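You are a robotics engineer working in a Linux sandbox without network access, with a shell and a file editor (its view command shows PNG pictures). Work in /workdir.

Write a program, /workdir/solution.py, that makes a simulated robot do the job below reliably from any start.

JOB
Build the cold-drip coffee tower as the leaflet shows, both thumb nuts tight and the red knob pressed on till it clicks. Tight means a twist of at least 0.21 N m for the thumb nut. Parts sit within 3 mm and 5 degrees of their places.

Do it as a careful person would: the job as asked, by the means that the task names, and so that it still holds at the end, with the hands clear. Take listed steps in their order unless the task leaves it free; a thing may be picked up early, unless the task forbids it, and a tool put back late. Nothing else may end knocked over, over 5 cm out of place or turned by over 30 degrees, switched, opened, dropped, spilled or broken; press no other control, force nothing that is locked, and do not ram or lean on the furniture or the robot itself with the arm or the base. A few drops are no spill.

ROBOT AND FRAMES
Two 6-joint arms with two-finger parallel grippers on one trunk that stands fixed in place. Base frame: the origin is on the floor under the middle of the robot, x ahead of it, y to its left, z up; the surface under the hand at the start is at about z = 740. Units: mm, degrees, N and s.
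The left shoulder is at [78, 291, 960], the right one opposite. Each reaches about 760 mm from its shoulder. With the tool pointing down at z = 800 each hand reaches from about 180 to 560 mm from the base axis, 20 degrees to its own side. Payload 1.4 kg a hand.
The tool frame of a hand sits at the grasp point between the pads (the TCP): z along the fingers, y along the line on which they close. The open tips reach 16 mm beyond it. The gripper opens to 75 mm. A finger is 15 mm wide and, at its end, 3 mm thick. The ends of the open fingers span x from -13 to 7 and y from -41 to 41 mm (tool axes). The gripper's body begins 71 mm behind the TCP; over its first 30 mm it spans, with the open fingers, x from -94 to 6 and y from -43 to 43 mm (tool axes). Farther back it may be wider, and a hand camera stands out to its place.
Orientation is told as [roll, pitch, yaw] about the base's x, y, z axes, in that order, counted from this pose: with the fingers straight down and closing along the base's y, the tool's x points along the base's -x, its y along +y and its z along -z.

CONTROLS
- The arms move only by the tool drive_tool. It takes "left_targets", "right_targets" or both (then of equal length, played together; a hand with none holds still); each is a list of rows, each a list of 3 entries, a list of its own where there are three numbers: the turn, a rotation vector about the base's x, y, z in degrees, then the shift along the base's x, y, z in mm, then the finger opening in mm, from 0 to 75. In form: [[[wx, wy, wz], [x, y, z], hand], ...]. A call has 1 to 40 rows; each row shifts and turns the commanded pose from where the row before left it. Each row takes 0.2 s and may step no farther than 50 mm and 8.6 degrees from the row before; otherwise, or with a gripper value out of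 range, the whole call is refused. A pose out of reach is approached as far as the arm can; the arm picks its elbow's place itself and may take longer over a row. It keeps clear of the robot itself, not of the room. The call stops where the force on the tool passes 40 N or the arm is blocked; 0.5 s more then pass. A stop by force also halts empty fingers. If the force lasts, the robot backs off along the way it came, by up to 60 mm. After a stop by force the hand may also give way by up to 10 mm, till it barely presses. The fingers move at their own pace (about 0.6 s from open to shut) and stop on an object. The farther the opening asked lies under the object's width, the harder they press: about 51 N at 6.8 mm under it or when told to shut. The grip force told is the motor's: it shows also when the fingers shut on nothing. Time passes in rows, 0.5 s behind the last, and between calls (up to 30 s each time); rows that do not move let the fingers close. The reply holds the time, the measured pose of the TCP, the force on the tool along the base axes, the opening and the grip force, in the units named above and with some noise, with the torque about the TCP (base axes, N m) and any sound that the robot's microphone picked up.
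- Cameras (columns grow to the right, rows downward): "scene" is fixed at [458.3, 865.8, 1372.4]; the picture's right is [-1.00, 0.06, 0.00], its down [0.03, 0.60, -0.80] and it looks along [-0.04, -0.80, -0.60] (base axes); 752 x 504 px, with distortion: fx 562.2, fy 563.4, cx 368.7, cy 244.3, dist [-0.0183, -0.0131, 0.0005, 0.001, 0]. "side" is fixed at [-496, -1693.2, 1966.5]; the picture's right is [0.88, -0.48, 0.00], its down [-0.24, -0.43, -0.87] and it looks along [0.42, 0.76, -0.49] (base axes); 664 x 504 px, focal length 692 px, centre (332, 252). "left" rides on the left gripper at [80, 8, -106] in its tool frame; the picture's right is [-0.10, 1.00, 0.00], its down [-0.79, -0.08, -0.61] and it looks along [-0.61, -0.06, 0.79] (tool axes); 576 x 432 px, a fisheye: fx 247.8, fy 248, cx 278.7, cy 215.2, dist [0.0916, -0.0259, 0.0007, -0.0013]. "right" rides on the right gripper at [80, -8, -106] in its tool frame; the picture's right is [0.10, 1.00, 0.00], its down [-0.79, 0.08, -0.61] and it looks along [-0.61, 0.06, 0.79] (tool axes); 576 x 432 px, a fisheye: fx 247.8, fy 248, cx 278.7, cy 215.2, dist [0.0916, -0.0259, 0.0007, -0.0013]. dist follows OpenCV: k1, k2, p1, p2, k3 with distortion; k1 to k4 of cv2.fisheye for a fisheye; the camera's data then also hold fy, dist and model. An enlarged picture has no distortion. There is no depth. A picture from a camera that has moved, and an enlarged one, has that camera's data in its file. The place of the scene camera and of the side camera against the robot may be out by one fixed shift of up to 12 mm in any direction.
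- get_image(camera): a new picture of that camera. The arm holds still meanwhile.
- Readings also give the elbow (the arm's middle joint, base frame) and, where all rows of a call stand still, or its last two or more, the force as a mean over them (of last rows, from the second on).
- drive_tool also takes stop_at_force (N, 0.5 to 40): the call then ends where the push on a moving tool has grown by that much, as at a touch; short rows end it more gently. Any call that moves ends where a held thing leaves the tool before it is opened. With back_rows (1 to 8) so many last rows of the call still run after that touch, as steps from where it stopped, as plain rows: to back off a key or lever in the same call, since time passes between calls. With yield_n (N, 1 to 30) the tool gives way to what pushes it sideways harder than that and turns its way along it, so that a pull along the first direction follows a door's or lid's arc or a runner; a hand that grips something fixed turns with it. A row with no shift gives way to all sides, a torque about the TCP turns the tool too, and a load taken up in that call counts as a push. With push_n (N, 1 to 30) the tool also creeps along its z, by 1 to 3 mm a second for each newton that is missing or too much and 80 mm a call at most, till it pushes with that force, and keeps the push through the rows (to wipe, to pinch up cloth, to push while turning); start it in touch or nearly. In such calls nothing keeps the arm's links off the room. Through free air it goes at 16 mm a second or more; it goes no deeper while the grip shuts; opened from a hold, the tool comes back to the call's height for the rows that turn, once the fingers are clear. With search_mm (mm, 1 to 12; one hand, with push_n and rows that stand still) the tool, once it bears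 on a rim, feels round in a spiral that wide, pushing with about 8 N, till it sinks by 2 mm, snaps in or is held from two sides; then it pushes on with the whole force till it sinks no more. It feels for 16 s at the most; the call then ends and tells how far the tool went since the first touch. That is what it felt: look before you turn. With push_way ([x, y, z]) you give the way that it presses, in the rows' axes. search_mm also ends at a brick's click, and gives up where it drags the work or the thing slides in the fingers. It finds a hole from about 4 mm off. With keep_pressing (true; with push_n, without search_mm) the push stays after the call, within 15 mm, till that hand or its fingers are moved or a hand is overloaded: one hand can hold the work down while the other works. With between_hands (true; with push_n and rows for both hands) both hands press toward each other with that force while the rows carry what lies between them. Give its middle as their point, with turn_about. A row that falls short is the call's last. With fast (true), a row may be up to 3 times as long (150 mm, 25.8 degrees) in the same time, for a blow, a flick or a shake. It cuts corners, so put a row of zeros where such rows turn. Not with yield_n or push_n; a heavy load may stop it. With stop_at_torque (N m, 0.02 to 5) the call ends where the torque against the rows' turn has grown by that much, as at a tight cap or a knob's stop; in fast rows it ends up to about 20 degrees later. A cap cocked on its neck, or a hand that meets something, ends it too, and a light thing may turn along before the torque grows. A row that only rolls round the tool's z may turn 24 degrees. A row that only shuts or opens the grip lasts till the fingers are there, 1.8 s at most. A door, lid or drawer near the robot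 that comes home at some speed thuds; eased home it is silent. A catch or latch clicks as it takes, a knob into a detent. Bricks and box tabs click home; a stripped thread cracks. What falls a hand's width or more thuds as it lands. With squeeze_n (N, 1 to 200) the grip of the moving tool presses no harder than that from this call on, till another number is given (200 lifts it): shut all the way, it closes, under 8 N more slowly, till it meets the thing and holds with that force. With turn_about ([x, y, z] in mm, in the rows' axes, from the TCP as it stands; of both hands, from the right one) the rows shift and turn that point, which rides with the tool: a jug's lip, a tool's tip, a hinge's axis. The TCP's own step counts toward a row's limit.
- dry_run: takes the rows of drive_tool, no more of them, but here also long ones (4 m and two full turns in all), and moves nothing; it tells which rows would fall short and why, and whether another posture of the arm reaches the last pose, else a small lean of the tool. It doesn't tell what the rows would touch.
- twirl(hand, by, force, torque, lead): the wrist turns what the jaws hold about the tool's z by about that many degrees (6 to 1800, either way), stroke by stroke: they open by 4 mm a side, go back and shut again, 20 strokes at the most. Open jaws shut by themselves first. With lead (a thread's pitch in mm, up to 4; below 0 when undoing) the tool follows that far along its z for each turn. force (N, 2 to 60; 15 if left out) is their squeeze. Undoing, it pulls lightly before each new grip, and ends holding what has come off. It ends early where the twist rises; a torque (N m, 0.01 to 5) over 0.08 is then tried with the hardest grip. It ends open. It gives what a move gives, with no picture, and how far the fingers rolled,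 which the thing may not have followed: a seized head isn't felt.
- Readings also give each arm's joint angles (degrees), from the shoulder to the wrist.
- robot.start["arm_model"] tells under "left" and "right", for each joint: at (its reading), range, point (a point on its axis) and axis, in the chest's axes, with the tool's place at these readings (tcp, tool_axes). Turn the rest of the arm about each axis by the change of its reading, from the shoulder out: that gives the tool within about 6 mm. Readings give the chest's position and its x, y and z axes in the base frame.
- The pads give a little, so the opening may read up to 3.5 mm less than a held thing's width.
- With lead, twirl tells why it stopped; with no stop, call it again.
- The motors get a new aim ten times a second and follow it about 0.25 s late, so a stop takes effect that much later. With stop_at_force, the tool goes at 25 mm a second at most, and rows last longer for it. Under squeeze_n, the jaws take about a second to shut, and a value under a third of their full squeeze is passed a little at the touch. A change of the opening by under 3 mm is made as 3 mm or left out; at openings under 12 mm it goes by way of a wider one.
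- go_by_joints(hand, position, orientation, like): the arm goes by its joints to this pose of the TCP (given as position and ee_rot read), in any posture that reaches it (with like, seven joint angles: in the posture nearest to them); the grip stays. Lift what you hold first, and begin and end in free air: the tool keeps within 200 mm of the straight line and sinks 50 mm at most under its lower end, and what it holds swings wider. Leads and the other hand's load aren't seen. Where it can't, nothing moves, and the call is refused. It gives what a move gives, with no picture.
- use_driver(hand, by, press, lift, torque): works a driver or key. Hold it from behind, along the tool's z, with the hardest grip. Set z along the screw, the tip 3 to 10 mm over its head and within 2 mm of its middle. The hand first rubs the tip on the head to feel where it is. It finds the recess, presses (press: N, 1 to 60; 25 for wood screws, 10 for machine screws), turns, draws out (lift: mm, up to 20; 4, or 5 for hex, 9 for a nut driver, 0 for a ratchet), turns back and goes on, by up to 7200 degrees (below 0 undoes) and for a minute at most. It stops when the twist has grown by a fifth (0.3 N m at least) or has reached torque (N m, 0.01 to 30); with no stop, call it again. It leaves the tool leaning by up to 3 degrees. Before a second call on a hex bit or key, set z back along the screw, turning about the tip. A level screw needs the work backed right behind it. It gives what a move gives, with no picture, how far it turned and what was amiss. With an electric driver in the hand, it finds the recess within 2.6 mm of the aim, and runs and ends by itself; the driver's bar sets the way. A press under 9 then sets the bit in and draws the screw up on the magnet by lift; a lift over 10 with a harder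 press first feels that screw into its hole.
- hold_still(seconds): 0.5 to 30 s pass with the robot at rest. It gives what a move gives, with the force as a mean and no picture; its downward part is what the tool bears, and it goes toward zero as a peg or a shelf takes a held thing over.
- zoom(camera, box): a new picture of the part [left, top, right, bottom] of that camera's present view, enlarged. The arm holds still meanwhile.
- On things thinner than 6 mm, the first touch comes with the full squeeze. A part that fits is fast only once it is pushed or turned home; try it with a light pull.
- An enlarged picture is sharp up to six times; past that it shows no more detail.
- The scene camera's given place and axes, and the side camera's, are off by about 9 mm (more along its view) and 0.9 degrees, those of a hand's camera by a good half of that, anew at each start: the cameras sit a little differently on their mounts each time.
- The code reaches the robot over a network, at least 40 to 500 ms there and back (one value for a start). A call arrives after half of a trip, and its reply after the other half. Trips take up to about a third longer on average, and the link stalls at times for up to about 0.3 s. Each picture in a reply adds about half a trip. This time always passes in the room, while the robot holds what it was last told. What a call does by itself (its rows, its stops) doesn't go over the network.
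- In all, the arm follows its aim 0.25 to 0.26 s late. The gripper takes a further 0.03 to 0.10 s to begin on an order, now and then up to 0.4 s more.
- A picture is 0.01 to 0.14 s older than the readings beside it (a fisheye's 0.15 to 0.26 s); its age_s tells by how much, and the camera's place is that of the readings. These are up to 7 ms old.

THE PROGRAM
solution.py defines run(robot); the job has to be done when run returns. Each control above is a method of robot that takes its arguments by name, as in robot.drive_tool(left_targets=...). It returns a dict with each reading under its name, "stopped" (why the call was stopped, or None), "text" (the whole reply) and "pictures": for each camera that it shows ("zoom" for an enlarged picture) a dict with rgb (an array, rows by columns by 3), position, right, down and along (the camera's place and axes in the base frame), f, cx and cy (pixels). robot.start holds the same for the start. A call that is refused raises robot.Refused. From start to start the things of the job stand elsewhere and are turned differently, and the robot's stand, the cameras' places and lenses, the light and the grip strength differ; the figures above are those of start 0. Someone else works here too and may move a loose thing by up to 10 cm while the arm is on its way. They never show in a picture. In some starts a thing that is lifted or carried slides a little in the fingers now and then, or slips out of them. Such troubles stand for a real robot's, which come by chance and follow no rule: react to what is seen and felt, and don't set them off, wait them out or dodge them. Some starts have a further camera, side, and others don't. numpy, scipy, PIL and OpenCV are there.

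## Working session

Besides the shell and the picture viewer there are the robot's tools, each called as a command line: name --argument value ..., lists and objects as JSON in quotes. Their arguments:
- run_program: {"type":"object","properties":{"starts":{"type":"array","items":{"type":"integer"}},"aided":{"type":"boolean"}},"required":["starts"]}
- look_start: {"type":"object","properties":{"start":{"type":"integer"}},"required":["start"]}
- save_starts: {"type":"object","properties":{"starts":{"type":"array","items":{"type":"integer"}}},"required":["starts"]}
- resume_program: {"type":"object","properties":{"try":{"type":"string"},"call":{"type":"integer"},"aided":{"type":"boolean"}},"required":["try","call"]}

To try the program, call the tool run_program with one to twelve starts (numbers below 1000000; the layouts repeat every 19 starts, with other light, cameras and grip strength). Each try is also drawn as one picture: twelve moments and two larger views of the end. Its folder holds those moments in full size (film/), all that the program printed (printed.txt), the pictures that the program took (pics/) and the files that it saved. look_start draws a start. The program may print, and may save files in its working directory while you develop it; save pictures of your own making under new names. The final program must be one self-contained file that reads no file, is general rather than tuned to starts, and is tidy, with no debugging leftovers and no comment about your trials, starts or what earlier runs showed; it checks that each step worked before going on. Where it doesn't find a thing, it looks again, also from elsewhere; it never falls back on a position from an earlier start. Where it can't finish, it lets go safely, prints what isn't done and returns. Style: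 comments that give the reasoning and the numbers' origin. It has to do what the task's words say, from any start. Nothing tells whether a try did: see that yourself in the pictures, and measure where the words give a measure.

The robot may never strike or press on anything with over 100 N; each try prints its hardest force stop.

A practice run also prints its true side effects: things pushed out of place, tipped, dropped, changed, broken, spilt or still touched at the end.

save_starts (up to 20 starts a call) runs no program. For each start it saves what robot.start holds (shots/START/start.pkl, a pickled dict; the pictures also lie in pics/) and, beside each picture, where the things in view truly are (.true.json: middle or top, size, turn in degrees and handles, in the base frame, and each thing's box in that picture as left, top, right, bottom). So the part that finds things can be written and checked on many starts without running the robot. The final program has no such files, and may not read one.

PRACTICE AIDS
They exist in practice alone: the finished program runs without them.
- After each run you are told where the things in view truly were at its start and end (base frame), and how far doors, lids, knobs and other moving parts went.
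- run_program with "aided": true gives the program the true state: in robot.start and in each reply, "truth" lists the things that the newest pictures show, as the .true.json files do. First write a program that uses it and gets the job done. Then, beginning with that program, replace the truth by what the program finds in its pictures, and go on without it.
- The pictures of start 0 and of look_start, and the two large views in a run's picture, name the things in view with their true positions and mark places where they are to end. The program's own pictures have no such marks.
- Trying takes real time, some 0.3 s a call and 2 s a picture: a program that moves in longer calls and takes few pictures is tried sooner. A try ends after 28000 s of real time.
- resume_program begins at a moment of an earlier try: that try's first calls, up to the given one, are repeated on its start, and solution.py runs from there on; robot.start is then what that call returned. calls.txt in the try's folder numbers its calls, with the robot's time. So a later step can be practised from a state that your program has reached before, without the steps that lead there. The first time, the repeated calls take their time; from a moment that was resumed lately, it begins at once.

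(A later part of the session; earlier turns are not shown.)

run_program --starts '[1010,1011,1012,1013,1014,1015,1016,1017,1018,1019]' --aided false

```text
start 1010: the program ran to its end; ended at 2289 s after 1273 calls; force stops 0; side effects: none; picture: runs/054_start1010/film.png
truly, at the start (base frame, mm): dripper base middle [457.0, -13.0, 852.0], turned -141.0 degrees; long spacer middle [538.0, 344.0, 800.0], turned -85.0 degrees; short spacer middle [548.0, 244.0, 785.0], turned -85.0 degrees; walnut shelf middle [429.0, 206.0, 746.0], turned -89.0 degrees; long spacer middle [543.0, 294.0, 800.0], turned -85.0 degrees; short spacer middle [553.0, 194.0, 785.0], turned -85.0 degrees; walnut shelf middle [328.0, 181.0, 746.0], turned -78.0 degrees; coffee carafe middle [661.0, -36.0, 777.0], turned 98.0 degrees; filter cup middle [286.0, -162.0, 773.0], turned 16.0 degrees; mesh filter middle [410.0, -328.0, 754.0], turned 124.0 degrees; shower disc middle [446.0, -227.0, 748.0], turned -89.0 degrees; seat collar middle [498.0, -476.0, 748.0], turned 137.0 degrees; water reservoir middle [505.0, -371.0, 779.0], turned -70.0 degrees; valve rod middle [557.0, 145.0, 799.0], turned -85.0 degrees; reservoir lid middle [337.0, -427.0, 748.0], turned -134.0 degrees; thumb nut middle [283.0, 19.0, 747.0], turned -13.0 degrees
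truly, at the end (base frame, mm): dripper base middle [299.0, 1.0, 852.0], turned -92.0 degrees; long spacer middle [297.0, -61.0, 808.0], turned -144.0 degrees; short spacer middle [301.0, 63.0, 905.0], turned -132.0 degrees; walnut shelf middle [298.0, 1.0, 946.0], turned -92.0 degrees; long spacer middle [301.0, 63.0, 808.0], turned -160.0 degrees; short spacer middle [296.0, -61.0, 905.0], turned -134.0 degrees; walnut shelf middle [299.0, 1.0, 864.0], turned -92.0 degrees; coffee carafe middle [298.0, 1.0, 795.0], turned 124.0 degrees; filter cup middle [298.0, 1.0, 877.0], turned 42.0 degrees; mesh filter middle [297.0, 1.0, 887.0], turned -179.0 degrees; shower disc middle [297.0, 2.0, 911.0], turned -48.0 degrees; seat collar middle [299.0, 1.0, 953.0], turned -153.0 degrees; water reservoir middle [299.0, 2.0, 977.0], turned -7.0 degrees; valve rod middle [299.0, 2.0, 991.0], turned -109.0 degrees; reservoir lid middle [299.0, 3.0, 1017.0], turned -59.0 degrees; thumb nut middle [301.0, 63.0, 959.0], turned 63.0 degrees

start 1011: the program ran to its end; ended at 2346 s after 1100 calls; force stops 0; side effects: none; picture: runs/054_start1011/film.png
truly, at the start (base frame, mm): dripper base middle [358.0, 4.0, 852.0], turned 1.0 degrees; long spacer middle [567.0, 247.0, 800.0], turned -95.0 degrees; short spacer middle [557.0, 147.0, 785.0], turned -95.0 degrees; walnut shelf middle [467.0, 232.0, 746.0], turned -86.0 degrees; long spacer middle [562.0, 197.0, 800.0], turned -95.0 degrees; short spacer middle [553.0, 97.0, 785.0], turned -95.0 degrees; walnut shelf middle [378.0, 160.0, 746.0], turned -92.0 degrees; coffee carafe middle [524.0, -50.0, 777.0], turned 125.0 degrees; filter cup middle [527.0, -322.0, 773.0], turned -176.0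 degrees; mesh filter middle [506.0, -208.0, 754.0], turned -150.0 degrees; shower disc middle [273.0, -305.0, 748.0], turned 152.0 degrees; seat collar middle [379.0, -455.0, 748.0], turned 61.0 degrees; water reservoir middle [430.0, -342.0, 779.0], turned 136.0 degrees; valve rod middle [548.0, 48.0, 799.0], turned -95.0 degrees; reservoir lid middle [316.0, -105.0, 748.0], turned -98.0 degrees; thumb nut middle [243.0, 326.0, 747.0], turned 110.0 degrees
truly, at the end (base frame, mm): dripper base middle [301.0, 7.0, 852.0], turned 83.0 degrees; long spacer middle [293.0, -55.0, 808.0], turned -157.0 degrees; short spacer middle [310.0, 68.0, 905.0], turned -131.0 degrees; walnut shelf middle [301.0, 7.0, 946.0], turned -98.0 degrees; long spacer middle [310.0, 69.0, 808.0], turned -83.0 degrees; short spacer middle [293.0, -55.0, 905.0], turned -142.0 degrees; walnut shelf middle [302.0, 7.0, 864.0], turned -98.0 degrees; coffee carafe middle [300.0, 6.0, 795.0], turned 92.0 degrees; filter cup middle [302.0, 7.0, 877.0], turned -103.0 degrees; mesh filter middle [303.0, 7.0, 887.0], turned -123.0 degrees; shower disc middle [303.0, 7.0, 911.0], turned -91.0 degrees; seat collar middle [302.0, 8.0, 953.0], turned 164.0 degrees; water reservoir middle [302.0, 8.0, 977.0], turned -164.0 degrees; valve rod middle [302.0, 8.0, 991.0], turned -106.0 degrees; reservoir lid middle [302.0, 8.0, 1017.0], turned -82.0 degrees; thumb nut middle [293.0, -55.0, 959.0], turned 114.0 degrees
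Beginning the step again after a mishap: the shelf is not where it was.

start 1012: the program ran to its end; ended at 2612 s after 1339 calls; force stops 0; side effects: none; picture: runs/054_start1012/film.png
truly, at the start (base frame, mm): dripper base middle [289.0, 97.0, 852.0], turned 11.0 degrees; long spacer middle [496.0, 446.0, 800.0], turned -90.0 degrees; short spacer middle [497.0, 346.0, 785.0], turned -90.0 degrees; walnut shelf middle [365.0, 295.0, 746.0], turned 77.0 degrees; long spacer middle [496.0, 396.0, 800.0], turned -90.0 degrees; short spacer middle [497.0, 296.0, 785.0], turned -90.0 degrees; walnut shelf middle [221.0, 375.0, 746.0], turned -98.0 degrees; coffee carafe middle [513.0, 155.0, 777.0], turned -93.0 degrees; filter cup middle [452.0, 39.0, 773.0], turned -12.0 degrees; mesh filter middle [502.0, -146.0, 754.0], turned -83.0 degrees; shower disc middle [376.0, -167.0, 748.0], turned 131.0 degrees; seat collar middle [241.0, -203.0, 748.0], turned 4.0 degrees; water reservoir middle [497.0, -336.0, 779.0], turned -177.0 degrees; valve rod middle [497.0, 246.0, 799.0], turned -90.0 degrees; reservoir lid middle [238.0, 235.0, 748.0], turned 13.0 degrees; thumb nut middle [586.0, 175.0, 747.0], turned 147.0 degrees
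truly, at the end (base frame, mm): dripper base middle [294.0, 2.0, 852.0], turned 86.0 degrees; long spacer middle [289.0, -60.0, 808.0], turned -173.0 degrees; short spacer middle [289.0, -59.0, 905.0], turned -162.0 degrees; walnut shelf middle [293.0, 2.0, 864.0], turned -94.0 degrees; long spacer middle [298.0, 64.0, 808.0], turned 155.0 degrees; short spacer middle [298.0, 64.0, 905.0], turned -136.0 degrees; walnut shelf middle [293.0, 3.0, 946.0], turned 86.0 degrees; coffee carafe middle [294.0, 2.0, 795.0], turned -79.0 degrees; filter cup middle [292.0, 2.0, 877.0], turned -55.0 degrees; mesh filter middle [292.0, 3.0, 887.0], turned -39.0 degrees; shower disc middle [292.0, 2.0, 911.0], turned 158.0 degrees; seat collar middle [293.0, 3.0, 953.0], turned -86.0 degrees; water reservoir middle [294.0, 4.0, 977.0], turned -115.0 degrees; valve rod middle [294.0, 5.0, 991.0], turned -116.0 degrees; reservoir lid middle [294.0, 6.0, 1017.0], turned 67.0 degrees; thumb nut middle [290.0, -59.0, 959.0], turned -88.0 degrees
Beginning the step again after a mishap: the base is not at its site.
Beginning the step again after a mishap: the nut slipped out of the fingers.

start 1013: the program ran to its end; ended at 2226 s after 1077 calls; force stops 0; side effects: none; picture: runs/054_start1013/film.png
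truly, at the start (base frame, mm): dripper base middle [361.0, -28.0, 852.0], turned 6.0 degrees; long spacer middle [582.0, 280.0, 800.0], turned -79.0 degrees; short spacer middle [601.0, 182.0, 785.0], turned -79.0 degrees; walnut shelf middle [481.0, 293.0, 746.0], turned 89.0 degrees; long spacer middle [591.0, 231.0, 800.0], turned -79.0 degrees; short spacer middle [611.0, 133.0, 785.0], turned -79.0 degrees; walnut shelf middle [293.0, 190.0, 746.0], turned 116.0 degrees; coffee carafe middle [487.0, -140.0, 777.0], turned -90.0 degrees; filter cup middle [492.0, -239.0, 773.0], turned -85.0 degrees; mesh filter middle [473.0, 136.0, 754.0], turned -79.0 degrees; shower disc middle [406.0, -217.0, 748.0], turned -97.0 degrees; seat collar middle [371.0, -329.0, 748.0], turned -24.0 degrees; water reservoir middle [403.0, -421.0, 779.0], turned -43.0 degrees; valve rod middle [620.0, 84.0, 799.0], turned -79.0 degrees; reservoir lid middle [274.0, -198.0, 748.0], turned -26.0 degrees; thumb nut middle [521.0, 435.0, 747.0], turned 74.0 degrees
truly, at the end (base frame, mm): dripper base middle [295.0, 12.0, 852.0], turned 84.0 degrees; long spacer middle [302.0, 74.0, 808.0], turned -152.0 degrees; short spacer middle [302.0, 74.0, 905.0], turned -112.0 degrees; walnut shelf middle [295.0, 12.0, 946.0], turned -96.0 degrees; long spacer middle [288.0, -50.0, 808.0], turned -60.0 degrees; short spacer middle [288.0, -49.0, 905.0], turned -129.0 degrees; walnut shelf middle [295.0, 12.0, 864.0], turned 84.0 degrees; coffee carafe middle [295.0, 13.0, 795.0], turned -104.0 degrees; filter cup middle [294.0, 12.0, 877.0], turned -39.0 degrees; mesh filter middle [294.0, 12.0, 887.0], turned -126.0 degrees; shower disc middle [295.0, 13.0, 911.0], turned -69.0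 degrees; seat collar middle [295.0, 13.0, 953.0], turned 48.0 degrees; water reservoir middle [296.0, 13.0, 977.0], turned 17.0 degrees; valve rod middle [456.0, 211.0, 744.0], turned 79.0 degrees; reservoir lid middle [274.0, -198.0, 748.0], turned -26.0 degrees; thumb nut middle [288.0, -49.0, 959.0], turned -165.0 degrees
Beginning the step again after a mishap: the long spacer slipped out of the fingers.
Beginning the step again after a mishap: the carafe slipped out of the fingers.
Beginning the step again after a mishap: the cup slipped out of the fingers.
Beginning the step again after a mishap: the valve slipped out of the fingers.
Beginning the step again after a mishap: the valve slipped out of the fingers.
Beginning the step again after a mishap: the left arm was stopped on its way: stopped in row 18 (left hand): the held thing left the tool; the commanded pose is now the measured one.
Beginning the step again after a mishap: the fingers did not close well on the valve.
Beginning the step again after a mishap: the valve is out of reach.
Beginning the step again after a mishap: the valve is out of reach.
Beginning the step again after a mishap: the valve is out of reach.
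Stopped: the valve is out of reach. Not done: valve, lid, knob.

start 1014: the program ran to its end; ended at 2769 s after 1432 calls; force stops 0; side effects: none; picture: runs/054_start1014/film.png
truly, at the start (base frame, mm): dripper base middle [558.0, 95.0, 852.0], turned -1.0 degrees; long spacer middle [524.0, 399.0, 800.0], turned -96.0 degrees; short spacer middle [514.0, 300.0, 785.0], turned -96.0 degrees; walnut shelf middle [706.0, 288.0, 746.0], turned -103.0 degrees; long spacer middle [519.0, 349.0, 800.0], turned -96.0 degrees; short spacer middle [509.0, 250.0, 785.0], turned -96.0 degrees; walnut shelf middle [414.0, 398.0, 746.0], turned -98.0 degrees; coffee carafe middle [458.0, -199.0, 777.0], turned 45.0 degrees; filter cup middle [517.0, -96.0, 773.0], turned 153.0 degrees; mesh filter middle [514.0, 1.0, 754.0], turned 4.0 degrees; shower disc middle [354.0, 72.0, 748.0], turned 120.0 degrees; seat collar middle [414.0, -325.0, 748.0], turned 96.0 degrees; water reservoir middle [558.0, -193.0, 779.0], turned 4.0 degrees; valve rod middle [504.0, 200.0, 799.0], turned -96.0 degrees; reservoir lid middle [360.0, -211.0, 748.0], turned -32.0 degrees; thumb nut middle [303.0, 330.0, 747.0], turned -19.0 degrees
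truly, at the end (base frame, mm): dripper base middle [300.0, -8.0, 852.0], turned -97.0 degrees; long spacer middle [292.0, -70.0, 808.0], turned 177.0 degrees; short spacer middle [292.0, -70.0, 905.0], turned 139.0 degrees; walnut shelf middle [300.0, -8.0, 946.0], turned -97.0 degrees; long spacer middle [307.0, 53.0, 808.0], turned 165.0 degrees; short spacer middle [307.0, 53.0, 905.0], turned -125.0 degrees; walnut shelf middle [300.0, -8.0, 864.0], turned 83.0 degrees; coffee carafe middle [300.0, -8.0, 795.0], turned 20.0 degrees; filter cup middle [300.0, -8.0, 877.0], turned -157.0 degrees; mesh filter middle [300.0, -7.0, 887.0], turned 23.0 degrees; shower disc middle [300.0, -8.0, 911.0], turned 124.0 degrees; seat collar middle [300.0, -8.0, 953.0], turned 148.0 degrees; water reservoir middle [301.0, -9.0, 977.0], turned 35.0 degrees; valve rod middle [301.0, -9.0, 991.0], turned -120.0 degrees; reservoir lid middle [301.0, -8.0, 1017.0], turned 13.0 degrees; thumb nut middle [308.0, 53.0, 959.0], turned -12.0 degrees
Beginning the step again after a mishap: the base is not at its site.
Beginning the step again after a mishap: the short spacer slipped out of the fingers.

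start 1015: the program ran to its end; ended at 2276 s after 1185 calls; force stops 0; side effects: none; picture: runs/054_start1015/film.png
truly, at the start (base frame, mm): dripper base middle [307.0, -106.0, 852.0], turned -3.0 degrees; long spacer middle [553.0, 189.0, 800.0], turned -75.0 degrees; short spacer middle [578.0, 92.0, 785.0], turned -75.0 degrees; walnut shelf middle [383.0, 245.0, 746.0], turned 105.0 degrees; long spacer middle [566.0, 141.0, 800.0], turned -75.0 degrees; short spacer middle [591.0, 44.0, 785.0], turned -75.0 degrees; walnut shelf middle [277.0, 180.0, 746.0], turned -81.0 degrees; coffee carafe middle [480.0, -401.0, 777.0], turned -71.0 degrees; filter cup middle [345.0, -239.0, 773.0], turned 84.0 degrees; mesh filter middle [466.0, -8.0, 754.0], turned 154.0 degrees; shower disc middle [456.0, -308.0, 748.0], turned -94.0 degrees; seat collar middle [351.0, -334.0, 748.0], turned -138.0 degrees; water reservoir middle [460.0, -169.0, 779.0], turned -45.0 degrees; valve rod middle [604.0, -4.0, 799.0], turned -75.0 degrees; reservoir lid middle [337.0, 42.0, 748.0], turned -145.0 degrees; thumb nut middle [192.0, 188.0, 747.0], turned -165.0 degrees
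truly, at the end (base frame, mm): dripper base middle [308.0, 1.0, 852.0], turned -92.0 degrees; long spacer middle [306.0, -61.0, 808.0], turned -132.0 degrees; short spacer middle [311.0, 63.0, 905.0], turned -121.0 degrees; walnut shelf middle [308.0, 1.0, 864.0], turned 88.0 degrees; long spacer middle [311.0, 63.0, 808.0], turned -54.0 degrees; short spacer middle [306.0, -61.0, 905.0], turned -112.0 degrees; walnut shelf middle [308.0, 1.0, 946.0], turned -92.0 degrees; coffee carafe middle [308.0, 2.0, 795.0], turned -62.0 degrees; filter cup middle [307.0, 2.0, 877.0], turned 147.0 degrees; mesh filter middle [306.0, 3.0, 887.0], turned 159.0 degrees; shower disc middle [307.0, 2.0, 911.0], turned -42.0 degrees; seat collar middle [308.0, 1.0, 953.0], turned -100.0 degrees; water reservoir middle [307.0, 1.0, 977.0], turned 1.0 degrees; valve rod middle [308.0, 1.0, 991.0], turned -84.0 degrees; reservoir lid middle [308.0, 2.0, 1017.0], turned -101.0 degrees; thumb nut middle [306.0, -61.0, 959.0], turned 107.0 degrees
Beginning the step again after a mishap: the cup is not where it was.

start 1016: the program ran to its end; ended at 2937 s after 1390 calls; force stops 0; side effects: none; picture: runs/054_start1016/film.png
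truly, at the start (base frame, mm): dripper base middle [447.0, -75.0, 852.0], turned -91.0 degrees; long spacer middle [528.0, 277.0, 800.0], turned -87.0 degrees; short spacer middle [534.0, 177.0, 785.0], turned -87.0 degrees; walnut shelf middle [437.0, 162.0, 746.0], turned -92.0 degrees; long spacer middle [531.0, 227.0, 800.0], turned -87.0 degrees; short spacer middle [537.0, 127.0, 785.0], turned -87.0 degrees; walnut shelf middle [269.0, -86.0, 746.0], turned -98.0 degrees; coffee carafe middle [572.0, -33.0, 777.0], turned -139.0 degrees; filter cup middle [507.0, -256.0, 773.0], turned 114.0 degrees; mesh filter middle [347.0, -414.0, 754.0], turned -16.0 degrees; shower disc middle [447.0, -370.0, 748.0], turned -87.0 degrees; seat collar middle [413.0, -506.0, 748.0], turned 99.0 degrees; water reservoir middle [541.0, -444.0, 779.0], turned 164.0 degrees; valve rod middle [540.0, 77.0, 799.0], turned -87.0 degrees; reservoir lid middle [365.0, -221.0, 748.0], turned -119.0 degrees; thumb nut middle [667.0, -57.0, 747.0], turned -91.0 degrees
truly, at the end (base frame, mm): dripper base middle [293.0, -2.0, 852.0], turned -92.0 degrees; long spacer middle [290.0, -64.0, 808.0], turned -135.0 degrees; short spacer middle [295.0, 60.0, 905.0], turned -119.0 degrees; walnut shelf middle [293.0, -1.0, 864.0], turned -92.0 degrees; long spacer middle [295.0, 60.0, 808.0], turned -74.0 degrees; short spacer middle [290.0, -64.0, 905.0], turned -133.0 degrees; walnut shelf middle [292.0, -2.0, 946.0], turned -93.0 degrees; coffee carafe middle [292.0, -2.0, 795.0], turned -82.0 degrees; filter cup middle [292.0, -1.0, 877.0], turned -159.0 degrees; mesh filter middle [292.0, 0.0, 887.0], turned 70.0 degrees; shower disc middle [292.0, 0.0, 911.0], turned -29.0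 degrees; seat collar middle [293.0, -1.0, 953.0], turned 168.0 degrees; water reservoir middle [293.0, 0.0, 977.0], turned -136.0 degrees; valve rod middle [293.0, -1.0, 991.0], turned -99.0 degrees; reservoir lid middle [293.0, -1.0, 1017.0], turned -90.0 degrees; thumb nut middle [290.0, -64.0, 959.0], turned 148.0 degrees
Beginning the step again after a mishap: the carafe slipped out of the fingers.
Beginning the step again after a mishap: the carafe slipped out of the fingers.
Going on after a mishap: the carafe slipped out of the fingers.
Beginning the step again after a mishap: the disc slipped out of the fingers.
Beginning the step again after a mishap: the nut slipped out of the fingers.
Beginning the step again after a mishap: the knob has been moved.

start 1017: the program ran to its end; ended at 2308 s after 1218 calls; force stops 0; side effects: none; picture: runs/054_start1017/film.png
truly, at the start (base frame, mm): dripper base middle [370.0, 101.0, 852.0], turned -78.0 degrees; long spacer middle [539.0, 449.0, 800.0], turned -90.0 degrees; short spacer middle [540.0, 349.0, 785.0], turned -90.0 degrees; walnut shelf middle [449.0, 339.0, 746.0], turned -84.0 degrees; long spacer middle [540.0, 399.0, 800.0], turned -90.0 degrees; short spacer middle [541.0, 299.0, 785.0], turned -90.0 degrees; walnut shelf middle [335.0, 333.0, 746.0], turned -115.0 degrees; coffee carafe middle [549.0, 39.0, 777.0], turned -107.0 degrees; filter cup middle [530.0, 178.0, 773.0], turned 0.0 degrees; mesh filter middle [367.0, -320.0, 754.0], turned 64.0 degrees; shower disc middle [324.0, -67.0, 748.0], turned -115.0 degrees; seat collar middle [475.0, -82.0, 748.0], turned -43.0 degrees; water reservoir middle [508.0, -237.0, 779.0], turned -82.0 degrees;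 valve rod middle [541.0, 249.0, 799.0], turned -90.0 degrees; reservoir lid middle [365.0, -213.0, 748.0], turned 52.0 degrees; thumb nut middle [467.0, 516.0, 747.0], turned -89.0 degrees
truly, at the end (base frame, mm): dripper base middle [287.0, -2.0, 852.0], turned -88.0 degrees; long spacer middle [289.0, -64.0, 808.0], turned -172.0 degrees; short spacer middle [285.0, 60.0, 905.0], turned -136.0 degrees; walnut shelf middle [287.0, -2.0, 946.0], turned -88.0 degrees; long spacer middle [285.0, 60.0, 808.0], turned 158.0 degrees; short spacer middle [289.0, -64.0, 905.0], turned -153.0 degrees; walnut shelf middle [287.0, -2.0, 864.0], turned 92.0 degrees; coffee carafe middle [287.0, -3.0, 795.0], turned -78.0 degrees; filter cup middle [286.0, -3.0, 877.0], turned -91.0 degrees; mesh filter middle [285.0, -2.0, 887.0], turned 137.0 degrees; shower disc middle [285.0, -2.0, 911.0], turned -149.0 degrees; seat collar middle [287.0, -1.0, 953.0], turned -18.0 degrees; water reservoir middle [287.0, 0.0, 977.0], turned -78.0 degrees; valve rod middle [288.0, 0.0, 991.0], turned -131.0 degrees; reservoir lid middle [288.0, 1.0, 1017.0], turned 82.0 degrees; thumb nut middle [285.0, 60.0, 959.0], turned -147.0 degrees
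Beginning the step again after a mishap: the nut slipped out of the fingers.
Beginning the step again after a mishap: the reservoir slipped out of the fingers.

start 1018: the program ran to its end; ended at 2123 s after 1222 calls; force stops 0; side effects: none; picture: runs/054_start1018/film.png
truly, at the start (base frame, mm): dripper base middle [446.0, 27.0, 852.0], turned 154.0 degrees; long spacer middle [595.0, 324.0, 800.0], turned -78.0 degrees; short spacer middle [615.0, 226.0, 785.0], turned -78.0 degrees; walnut shelf middle [476.0, 241.0, 746.0], turned 108.0 degrees; long spacer middle [605.0, 275.0, 800.0], turned -78.0 degrees; short spacer middle [625.0, 177.0, 785.0], turned -78.0 degrees; walnut shelf middle [274.0, 198.0, 746.0], turned -103.0 degrees; coffee carafe middle [644.0, 31.0, 777.0], turned 110.0 degrees; filter cup middle [549.0, -247.0, 773.0], turned -85.0 degrees; mesh filter middle [268.0, -16.0, 754.0], turned 29.0 degrees; shower disc middle [516.0, -139.0, 748.0], turned -93.0 degrees; seat collar middle [327.0, -305.0, 748.0], turned -101.0 degrees; water reservoir middle [514.0, -333.0, 779.0], turned 157.0 degrees; valve rod middle [635.0, 128.0, 799.0], turned -78.0 degrees; reservoir lid middle [437.0, -232.0, 748.0], turned -101.0 degrees; thumb nut middle [249.0, 345.0, 747.0], turned -43.0 degrees
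truly, at the end (base frame, mm): dripper base middle [301.0, -9.0, 852.0], turned 90.0 degrees; long spacer middle [301.0, 53.0, 808.0], turned -164.0 degrees; short spacer middle [301.0, 53.0, 905.0], turned -126.0 degrees; walnut shelf middle [301.0, -9.0, 864.0], turned 90.0 degrees; long spacer middle [301.0, -71.0, 808.0], turned -135.0 degrees; short spacer middle [301.0, -71.0, 905.0], turned -133.0 degrees; walnut shelf middle [301.0, -9.0, 946.0], turned -90.0 degrees; coffee carafe middle [302.0, -10.0, 795.0], turned 120.0 degrees; filter cup middle [300.0, -9.0, 877.0], turned 16.0 degrees; mesh filter middle [300.0, -8.0, 887.0], turned 11.0 degrees; shower disc middle [301.0, -8.0, 911.0], turned -51.0 degrees; seat collar middle [301.0, -8.0, 953.0], turned -64.0 degrees; water reservoir middle [301.0, -7.0, 977.0], turned -160.0 degrees; valve rod middle [302.0, -7.0, 991.0], turned -106.0 degrees; reservoir lid middle [302.0, -6.0, 1017.0], turned -70.0 degrees; thumb nut middle [301.0, -71.0, 959.0], turned -28.0 degrees

start 1019: the program ran to its end; ended at 2561 s after 1246 calls; force stops 0; side effects: none; picture: runs/054_start1019/film.png
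truly, at the start (base frame, mm): dripper base middle [580.0, -5.0, 852.0], turned -175.0 degrees; long spacer middle [542.0, 353.0, 800.0], turned -84.0 degrees; short spacer middle [553.0, 253.0, 785.0], turned -84.0 degrees; walnut shelf middle [447.0, 229.0, 746.0], turned -90.0 degrees; long spacer middle [547.0, 303.0, 800.0], turned -84.0 degrees; short spacer middle [558.0, 203.0, 785.0], turned -84.0 degrees; walnut shelf middle [344.0, 163.0, 746.0], turned 83.0 degrees; coffee carafe middle [507.0, -116.0, 777.0], turned 13.0 degrees; filter cup middle [388.0, -147.0, 773.0], turned 153.0 degrees; mesh filter middle [331.0, -441.0, 754.0], turned -19.0 degrees; shower disc middle [312.0, -49.0, 748.0], turned -161.0 degrees; seat collar middle [422.0, -246.0, 748.0], turned 74.0 degrees; water reservoir middle [314.0, -259.0, 779.0], turned -163.0 degrees; valve rod middle [563.0, 154.0, 799.0], turned -84.0 degrees; reservoir lid middle [401.0, 18.0, 748.0], turned -67.0 degrees; thumb nut middle [310.0, 327.0, 747.0], turned -176.0 degrees
truly, at the end (base frame, mm): dripper base middle [302.0, -2.0, 852.0], turned -91.0 degrees; long spacer middle [301.0, -64.0, 808.0], turned -143.0 degrees; short spacer middle [303.0, 60.0, 905.0], turned -127.0 degrees; walnut shelf middle [302.0, -2.0, 946.0], turned -91.0 degrees; long spacer middle [303.0, 60.0, 808.0], turned -169.0 degrees; short spacer middle [301.0, -64.0, 905.0], turned -129.0 degrees; walnut shelf middle [302.0, -2.0, 864.0], turned 89.0 degrees; coffee carafe middle [301.0, -2.0, 795.0], turned -2.0 degrees; filter cup middle [301.0, -1.0, 877.0], turned -132.0 degrees; mesh filter middle [301.0, 0.0, 887.0], turned 74.0 degrees; shower disc middle [301.0, -1.0, 911.0], turned -146.0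 degrees; seat collar middle [302.0, -2.0, 953.0], turned 150.0 degrees; water reservoir middle [302.0, -1.0, 977.0], turned -152.0 degrees; valve rod middle [302.0, -1.0, 991.0], turned -111.0 degrees; reservoir lid middle [302.0, -1.0, 1017.0], turned -63.0 degrees; thumb nut middle [303.0, 60.0, 959.0], turned -142.0 degrees
Beginning the step again after a mishap: the mesh slipped out of the fingers.
Beginning the step again after a mishap: the nut slipped out of the fingers.
Beginning the step again after a mishap: the nut slipped out of the fingers.
```

```bash
cd /workdir; cat dev/endpics.py; python3 dev/endpics.py 054; ls runs/054_start1013 runs/054_start1013/film; ls runs/054_start1013/pics | tail -5; wc -l runs/054_start1013/calls.txt
```

```text
import sys,glob,cv2,numpy as np
run=sys.argv[1]
rows=[]
for d in sorted(glob.glob(f'/workdir/runs/{run}_*')):
    fs=sorted((int(f.split('/')[-1].split('_')[0]),f) for f in glob.glob(d+'/pics/*.png'))
    ims=[]
    for n,f in fs[-2:]:
        im=cv2.resize((255*(cv2.imread(f)/255.)**.7).astype(np.uint8)[::-1,::-1],(220,220),interpolation=cv2.INTER_AREA); cv2.putText(im,d.split('start')[1]+' '+str(n),(3,14),0,.5,(0,255,255),1,cv2.LINE_AA); ims.append(im)
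    f=sorted(glob.glob(d+'/film/11_*'))[0]
    im=cv2.imread(f); im=cv2.resize(im[0:400,120:520],(220,220)); ims.append(im)
    rows.append(np.hstack(ims))
rows+=[np.zeros_like(rows[0])]*(len(rows)%2)
cv2.imwrite('/workdir/pics/m.png',np.vstack([np.hstack(rows[i:i+2]) for i in range(0,len(rows),2)]))
runs/054_start1013:
calls.txt
film
film.png
pics
printed.txt
solution.py

runs/054_start1013/film:
00_0s.png
01_77s.png
02_130s.png
03_223s.png
04_352s.png
05_550s.png
06_760s.png
07_1060s.png
08_1311s.png
09_1618s.png
10_1890s.png
11_2226s.png
978_zoom.png
992_zoom.json
992_zoom.png
993_zoom.json
993_zoom.png
1077 runs/054_start1013/calls.txt
```

View /workdir/pics/m.png

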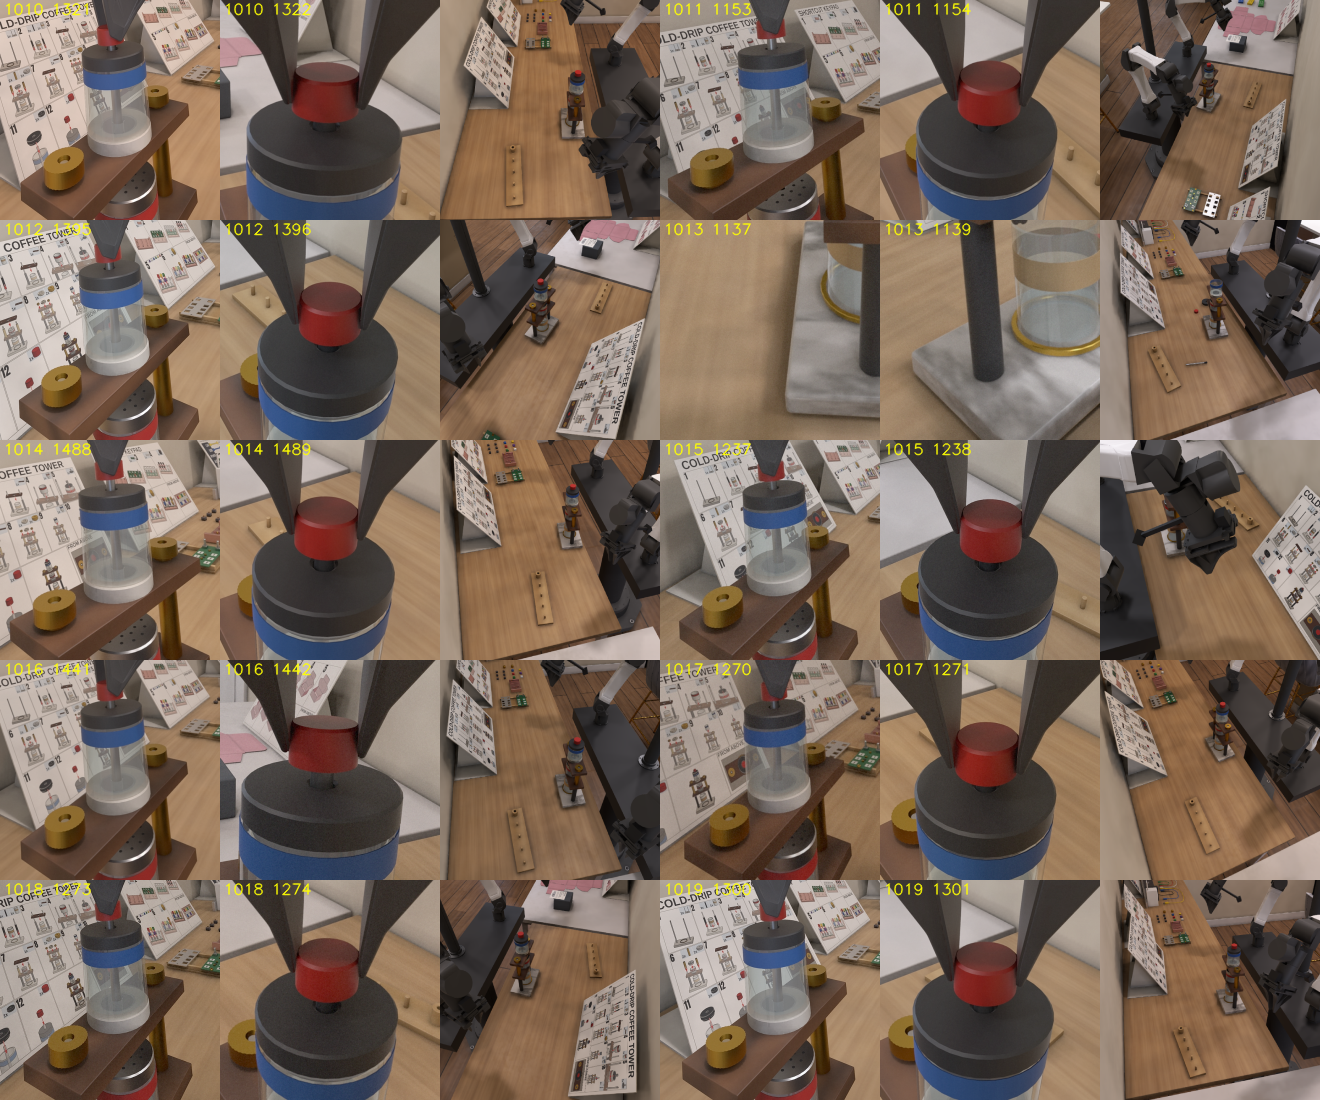

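View /workdir/runs/054_start1013/film.png

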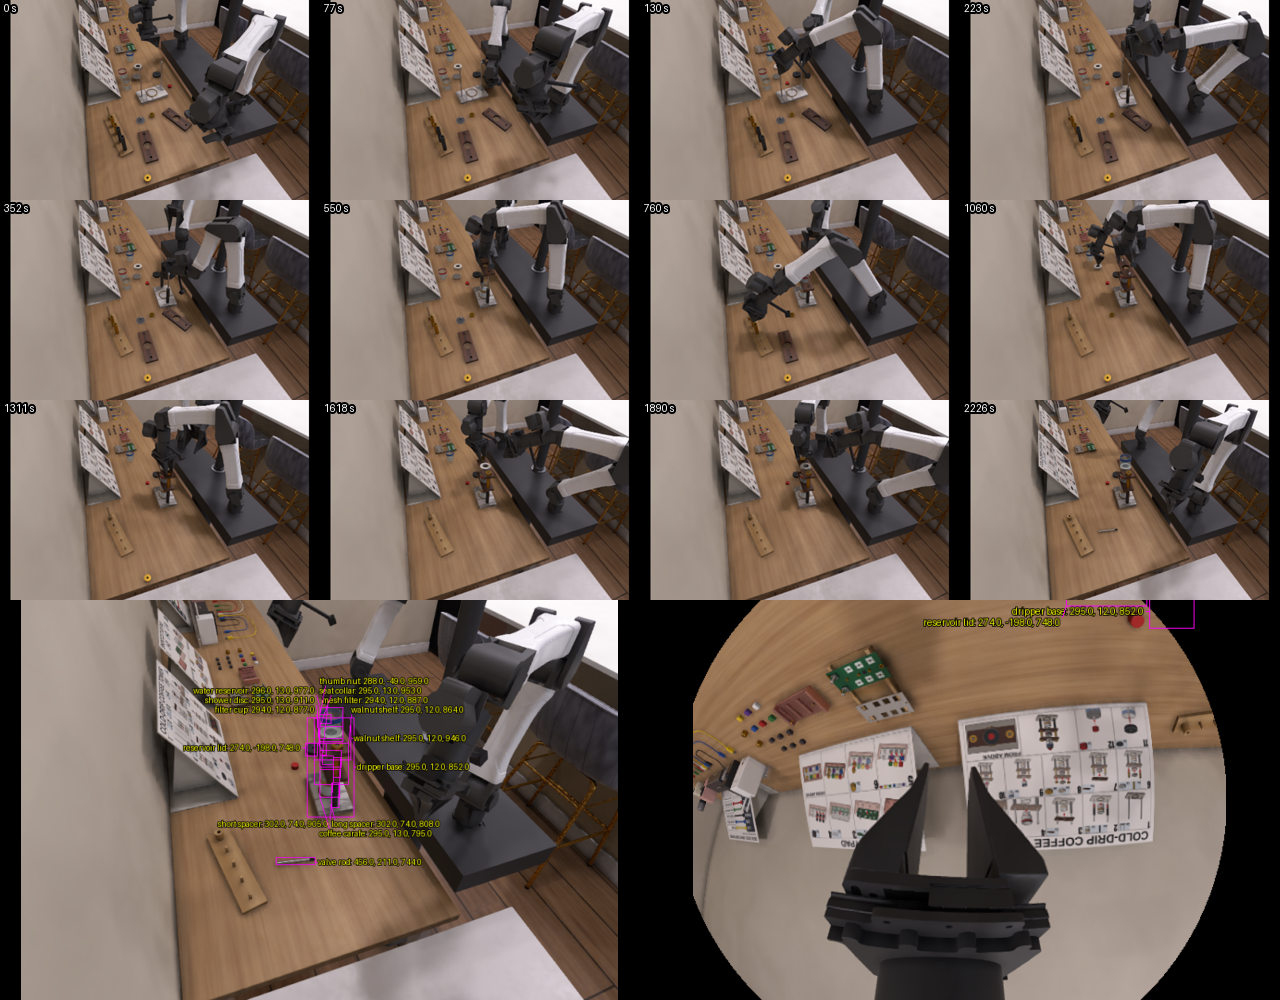

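```bash
cd /workdir; sed -n '985,1077p' runs/054_start1013/calls.txt | awk '{printf "%s:%s:%s  ", $1,$2,substr($4,1,5)} NR%8==0{print ""}'; echo; cat > dev/lastpics.py <<'E'
import sys,glob,cv2,numpy as np
d=glob.glob(f'/workdir/runs/*{sys.argv[1]}')[-1]; a,b=map(int,sys.argv[2].split('-'))
fs=[(n,f) for n,f in sorted((int(f.split('/')[-1].split('_')[0]),f) for f in glob.glob(d+'/pics/*.png')) if a<=n<=b]
S=int(sys.argv[3]) if len(sys.argv)>3 else 250; C=1750//S
ims=[]
for n,f in fs:
    im=cv2.resize((255*(cv2.imread(f)/255.)**.7).astype(np.uint8)[::-1,::-1],(S,S),interpolation=cv2.INTER_AREA); cv2.putText(im,str(n),(3,14),0,.5,(0,255,255),1,cv2.LINE_AA); ims.append(im)
ims+=[np.zeros_like(ims[0])]*(-len(ims)%C)
cv2.imwrite('/workdir/pics/m.png',np.vstack([np.hstack(ims[i:i+C]) for i in range(0,len(ims),C)])); print(len(fs))
E
python3 dev/lastpics.py 054_start1013 1020-1140
```

```text
985:1937.7:drive  986:1939.2:drive  987:1941.1:drive  988:1941.5:zoom  989:1942.5:zoom  990:1952.7:drive  991:1955.4:drive  992:1956.7:drive  
993:1956.9:zoom  994:1958.4:drive  995:1959.7:drive  996:1962.2:drive  997:1962.4:zoom  998:1963.8:drive  999:1965.5:drive  1000:1966.8:drive  
1001:1968.7:drive  1002:1970.8:drive  1003:1976.8:drive  1004:1981.0:drive  1005:1986.8:drive  1006:1992.0:drive  1007:1992.2:zoom  1008:1998.4:drive  
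1009:2004.8:drive  1010:2005.0:zoom  1011:2010.3:drive  1012:2010.5:zoom  1013:2019.5:drive  1014:2019.7:zoom  1015:2031.1:drive  1016:2032.4:drive  
1017:2032.6:zoom  1018:2034.0:drive  1019:2035.3:drive  1020:2037.6:drive  1021:2037.8:zoom  1022:2039.2:drive  1023:2040.9:drive  1024:2042.4:drive  
1025:2043.7:drive  1026:2045.8:drive  1027:2047.7:drive  1028:2053.8:drive  1029:2054.0:zoom  1030:2061.4:drive  1031:2061.6:zoom  1032:2063.2:drive  
1033:2070.6:drive  1034:2071.9:drive  1035:2072.0:zoom  1036:2073.5:drive  1037:2078.4:drive  1038:2078.6:zoom  1039:2080.1:drive  1040:2081.8:drive  
1041:2083.1:drive  1042:2084.2:drive  1043:2088.6:drive  1044:2094.8:drive  1045:2100.1:drive  1046:2105.1:drive  1047:2105.2:zoom  1048:2110.6:drive  
1049:2114.3:drive  1050:2114.5:zoom  1051:2119.7:drive  1052:2119.9:zoom  1053:2125.2:drive  1054:2125.4:zoom  1055:2130.5:drive  1056:2130.7:zoom  
1057:2148.4:drive  1058:2149.9:drive  1059:2150.1:zoom  1060:2151.5:drive  1061:2153.7:drive  1062:2153.9:zoom  1063:2155.4:drive  1064:2156.7:drive  
1065:2158.4:drive  1066:2159.8:drive  1067:2161.8:drive  1068:2163.2:drive  1069:2164.7:drive  1070:2169.5:drive  1071:2169.6:zoom  1072:2176.0:drive  
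1073:2181.5:drive  1074:2181.6:zoom  1075:2189.6:drive  1076:2189.7:zoom  1077:2225.9:drive  
34
```

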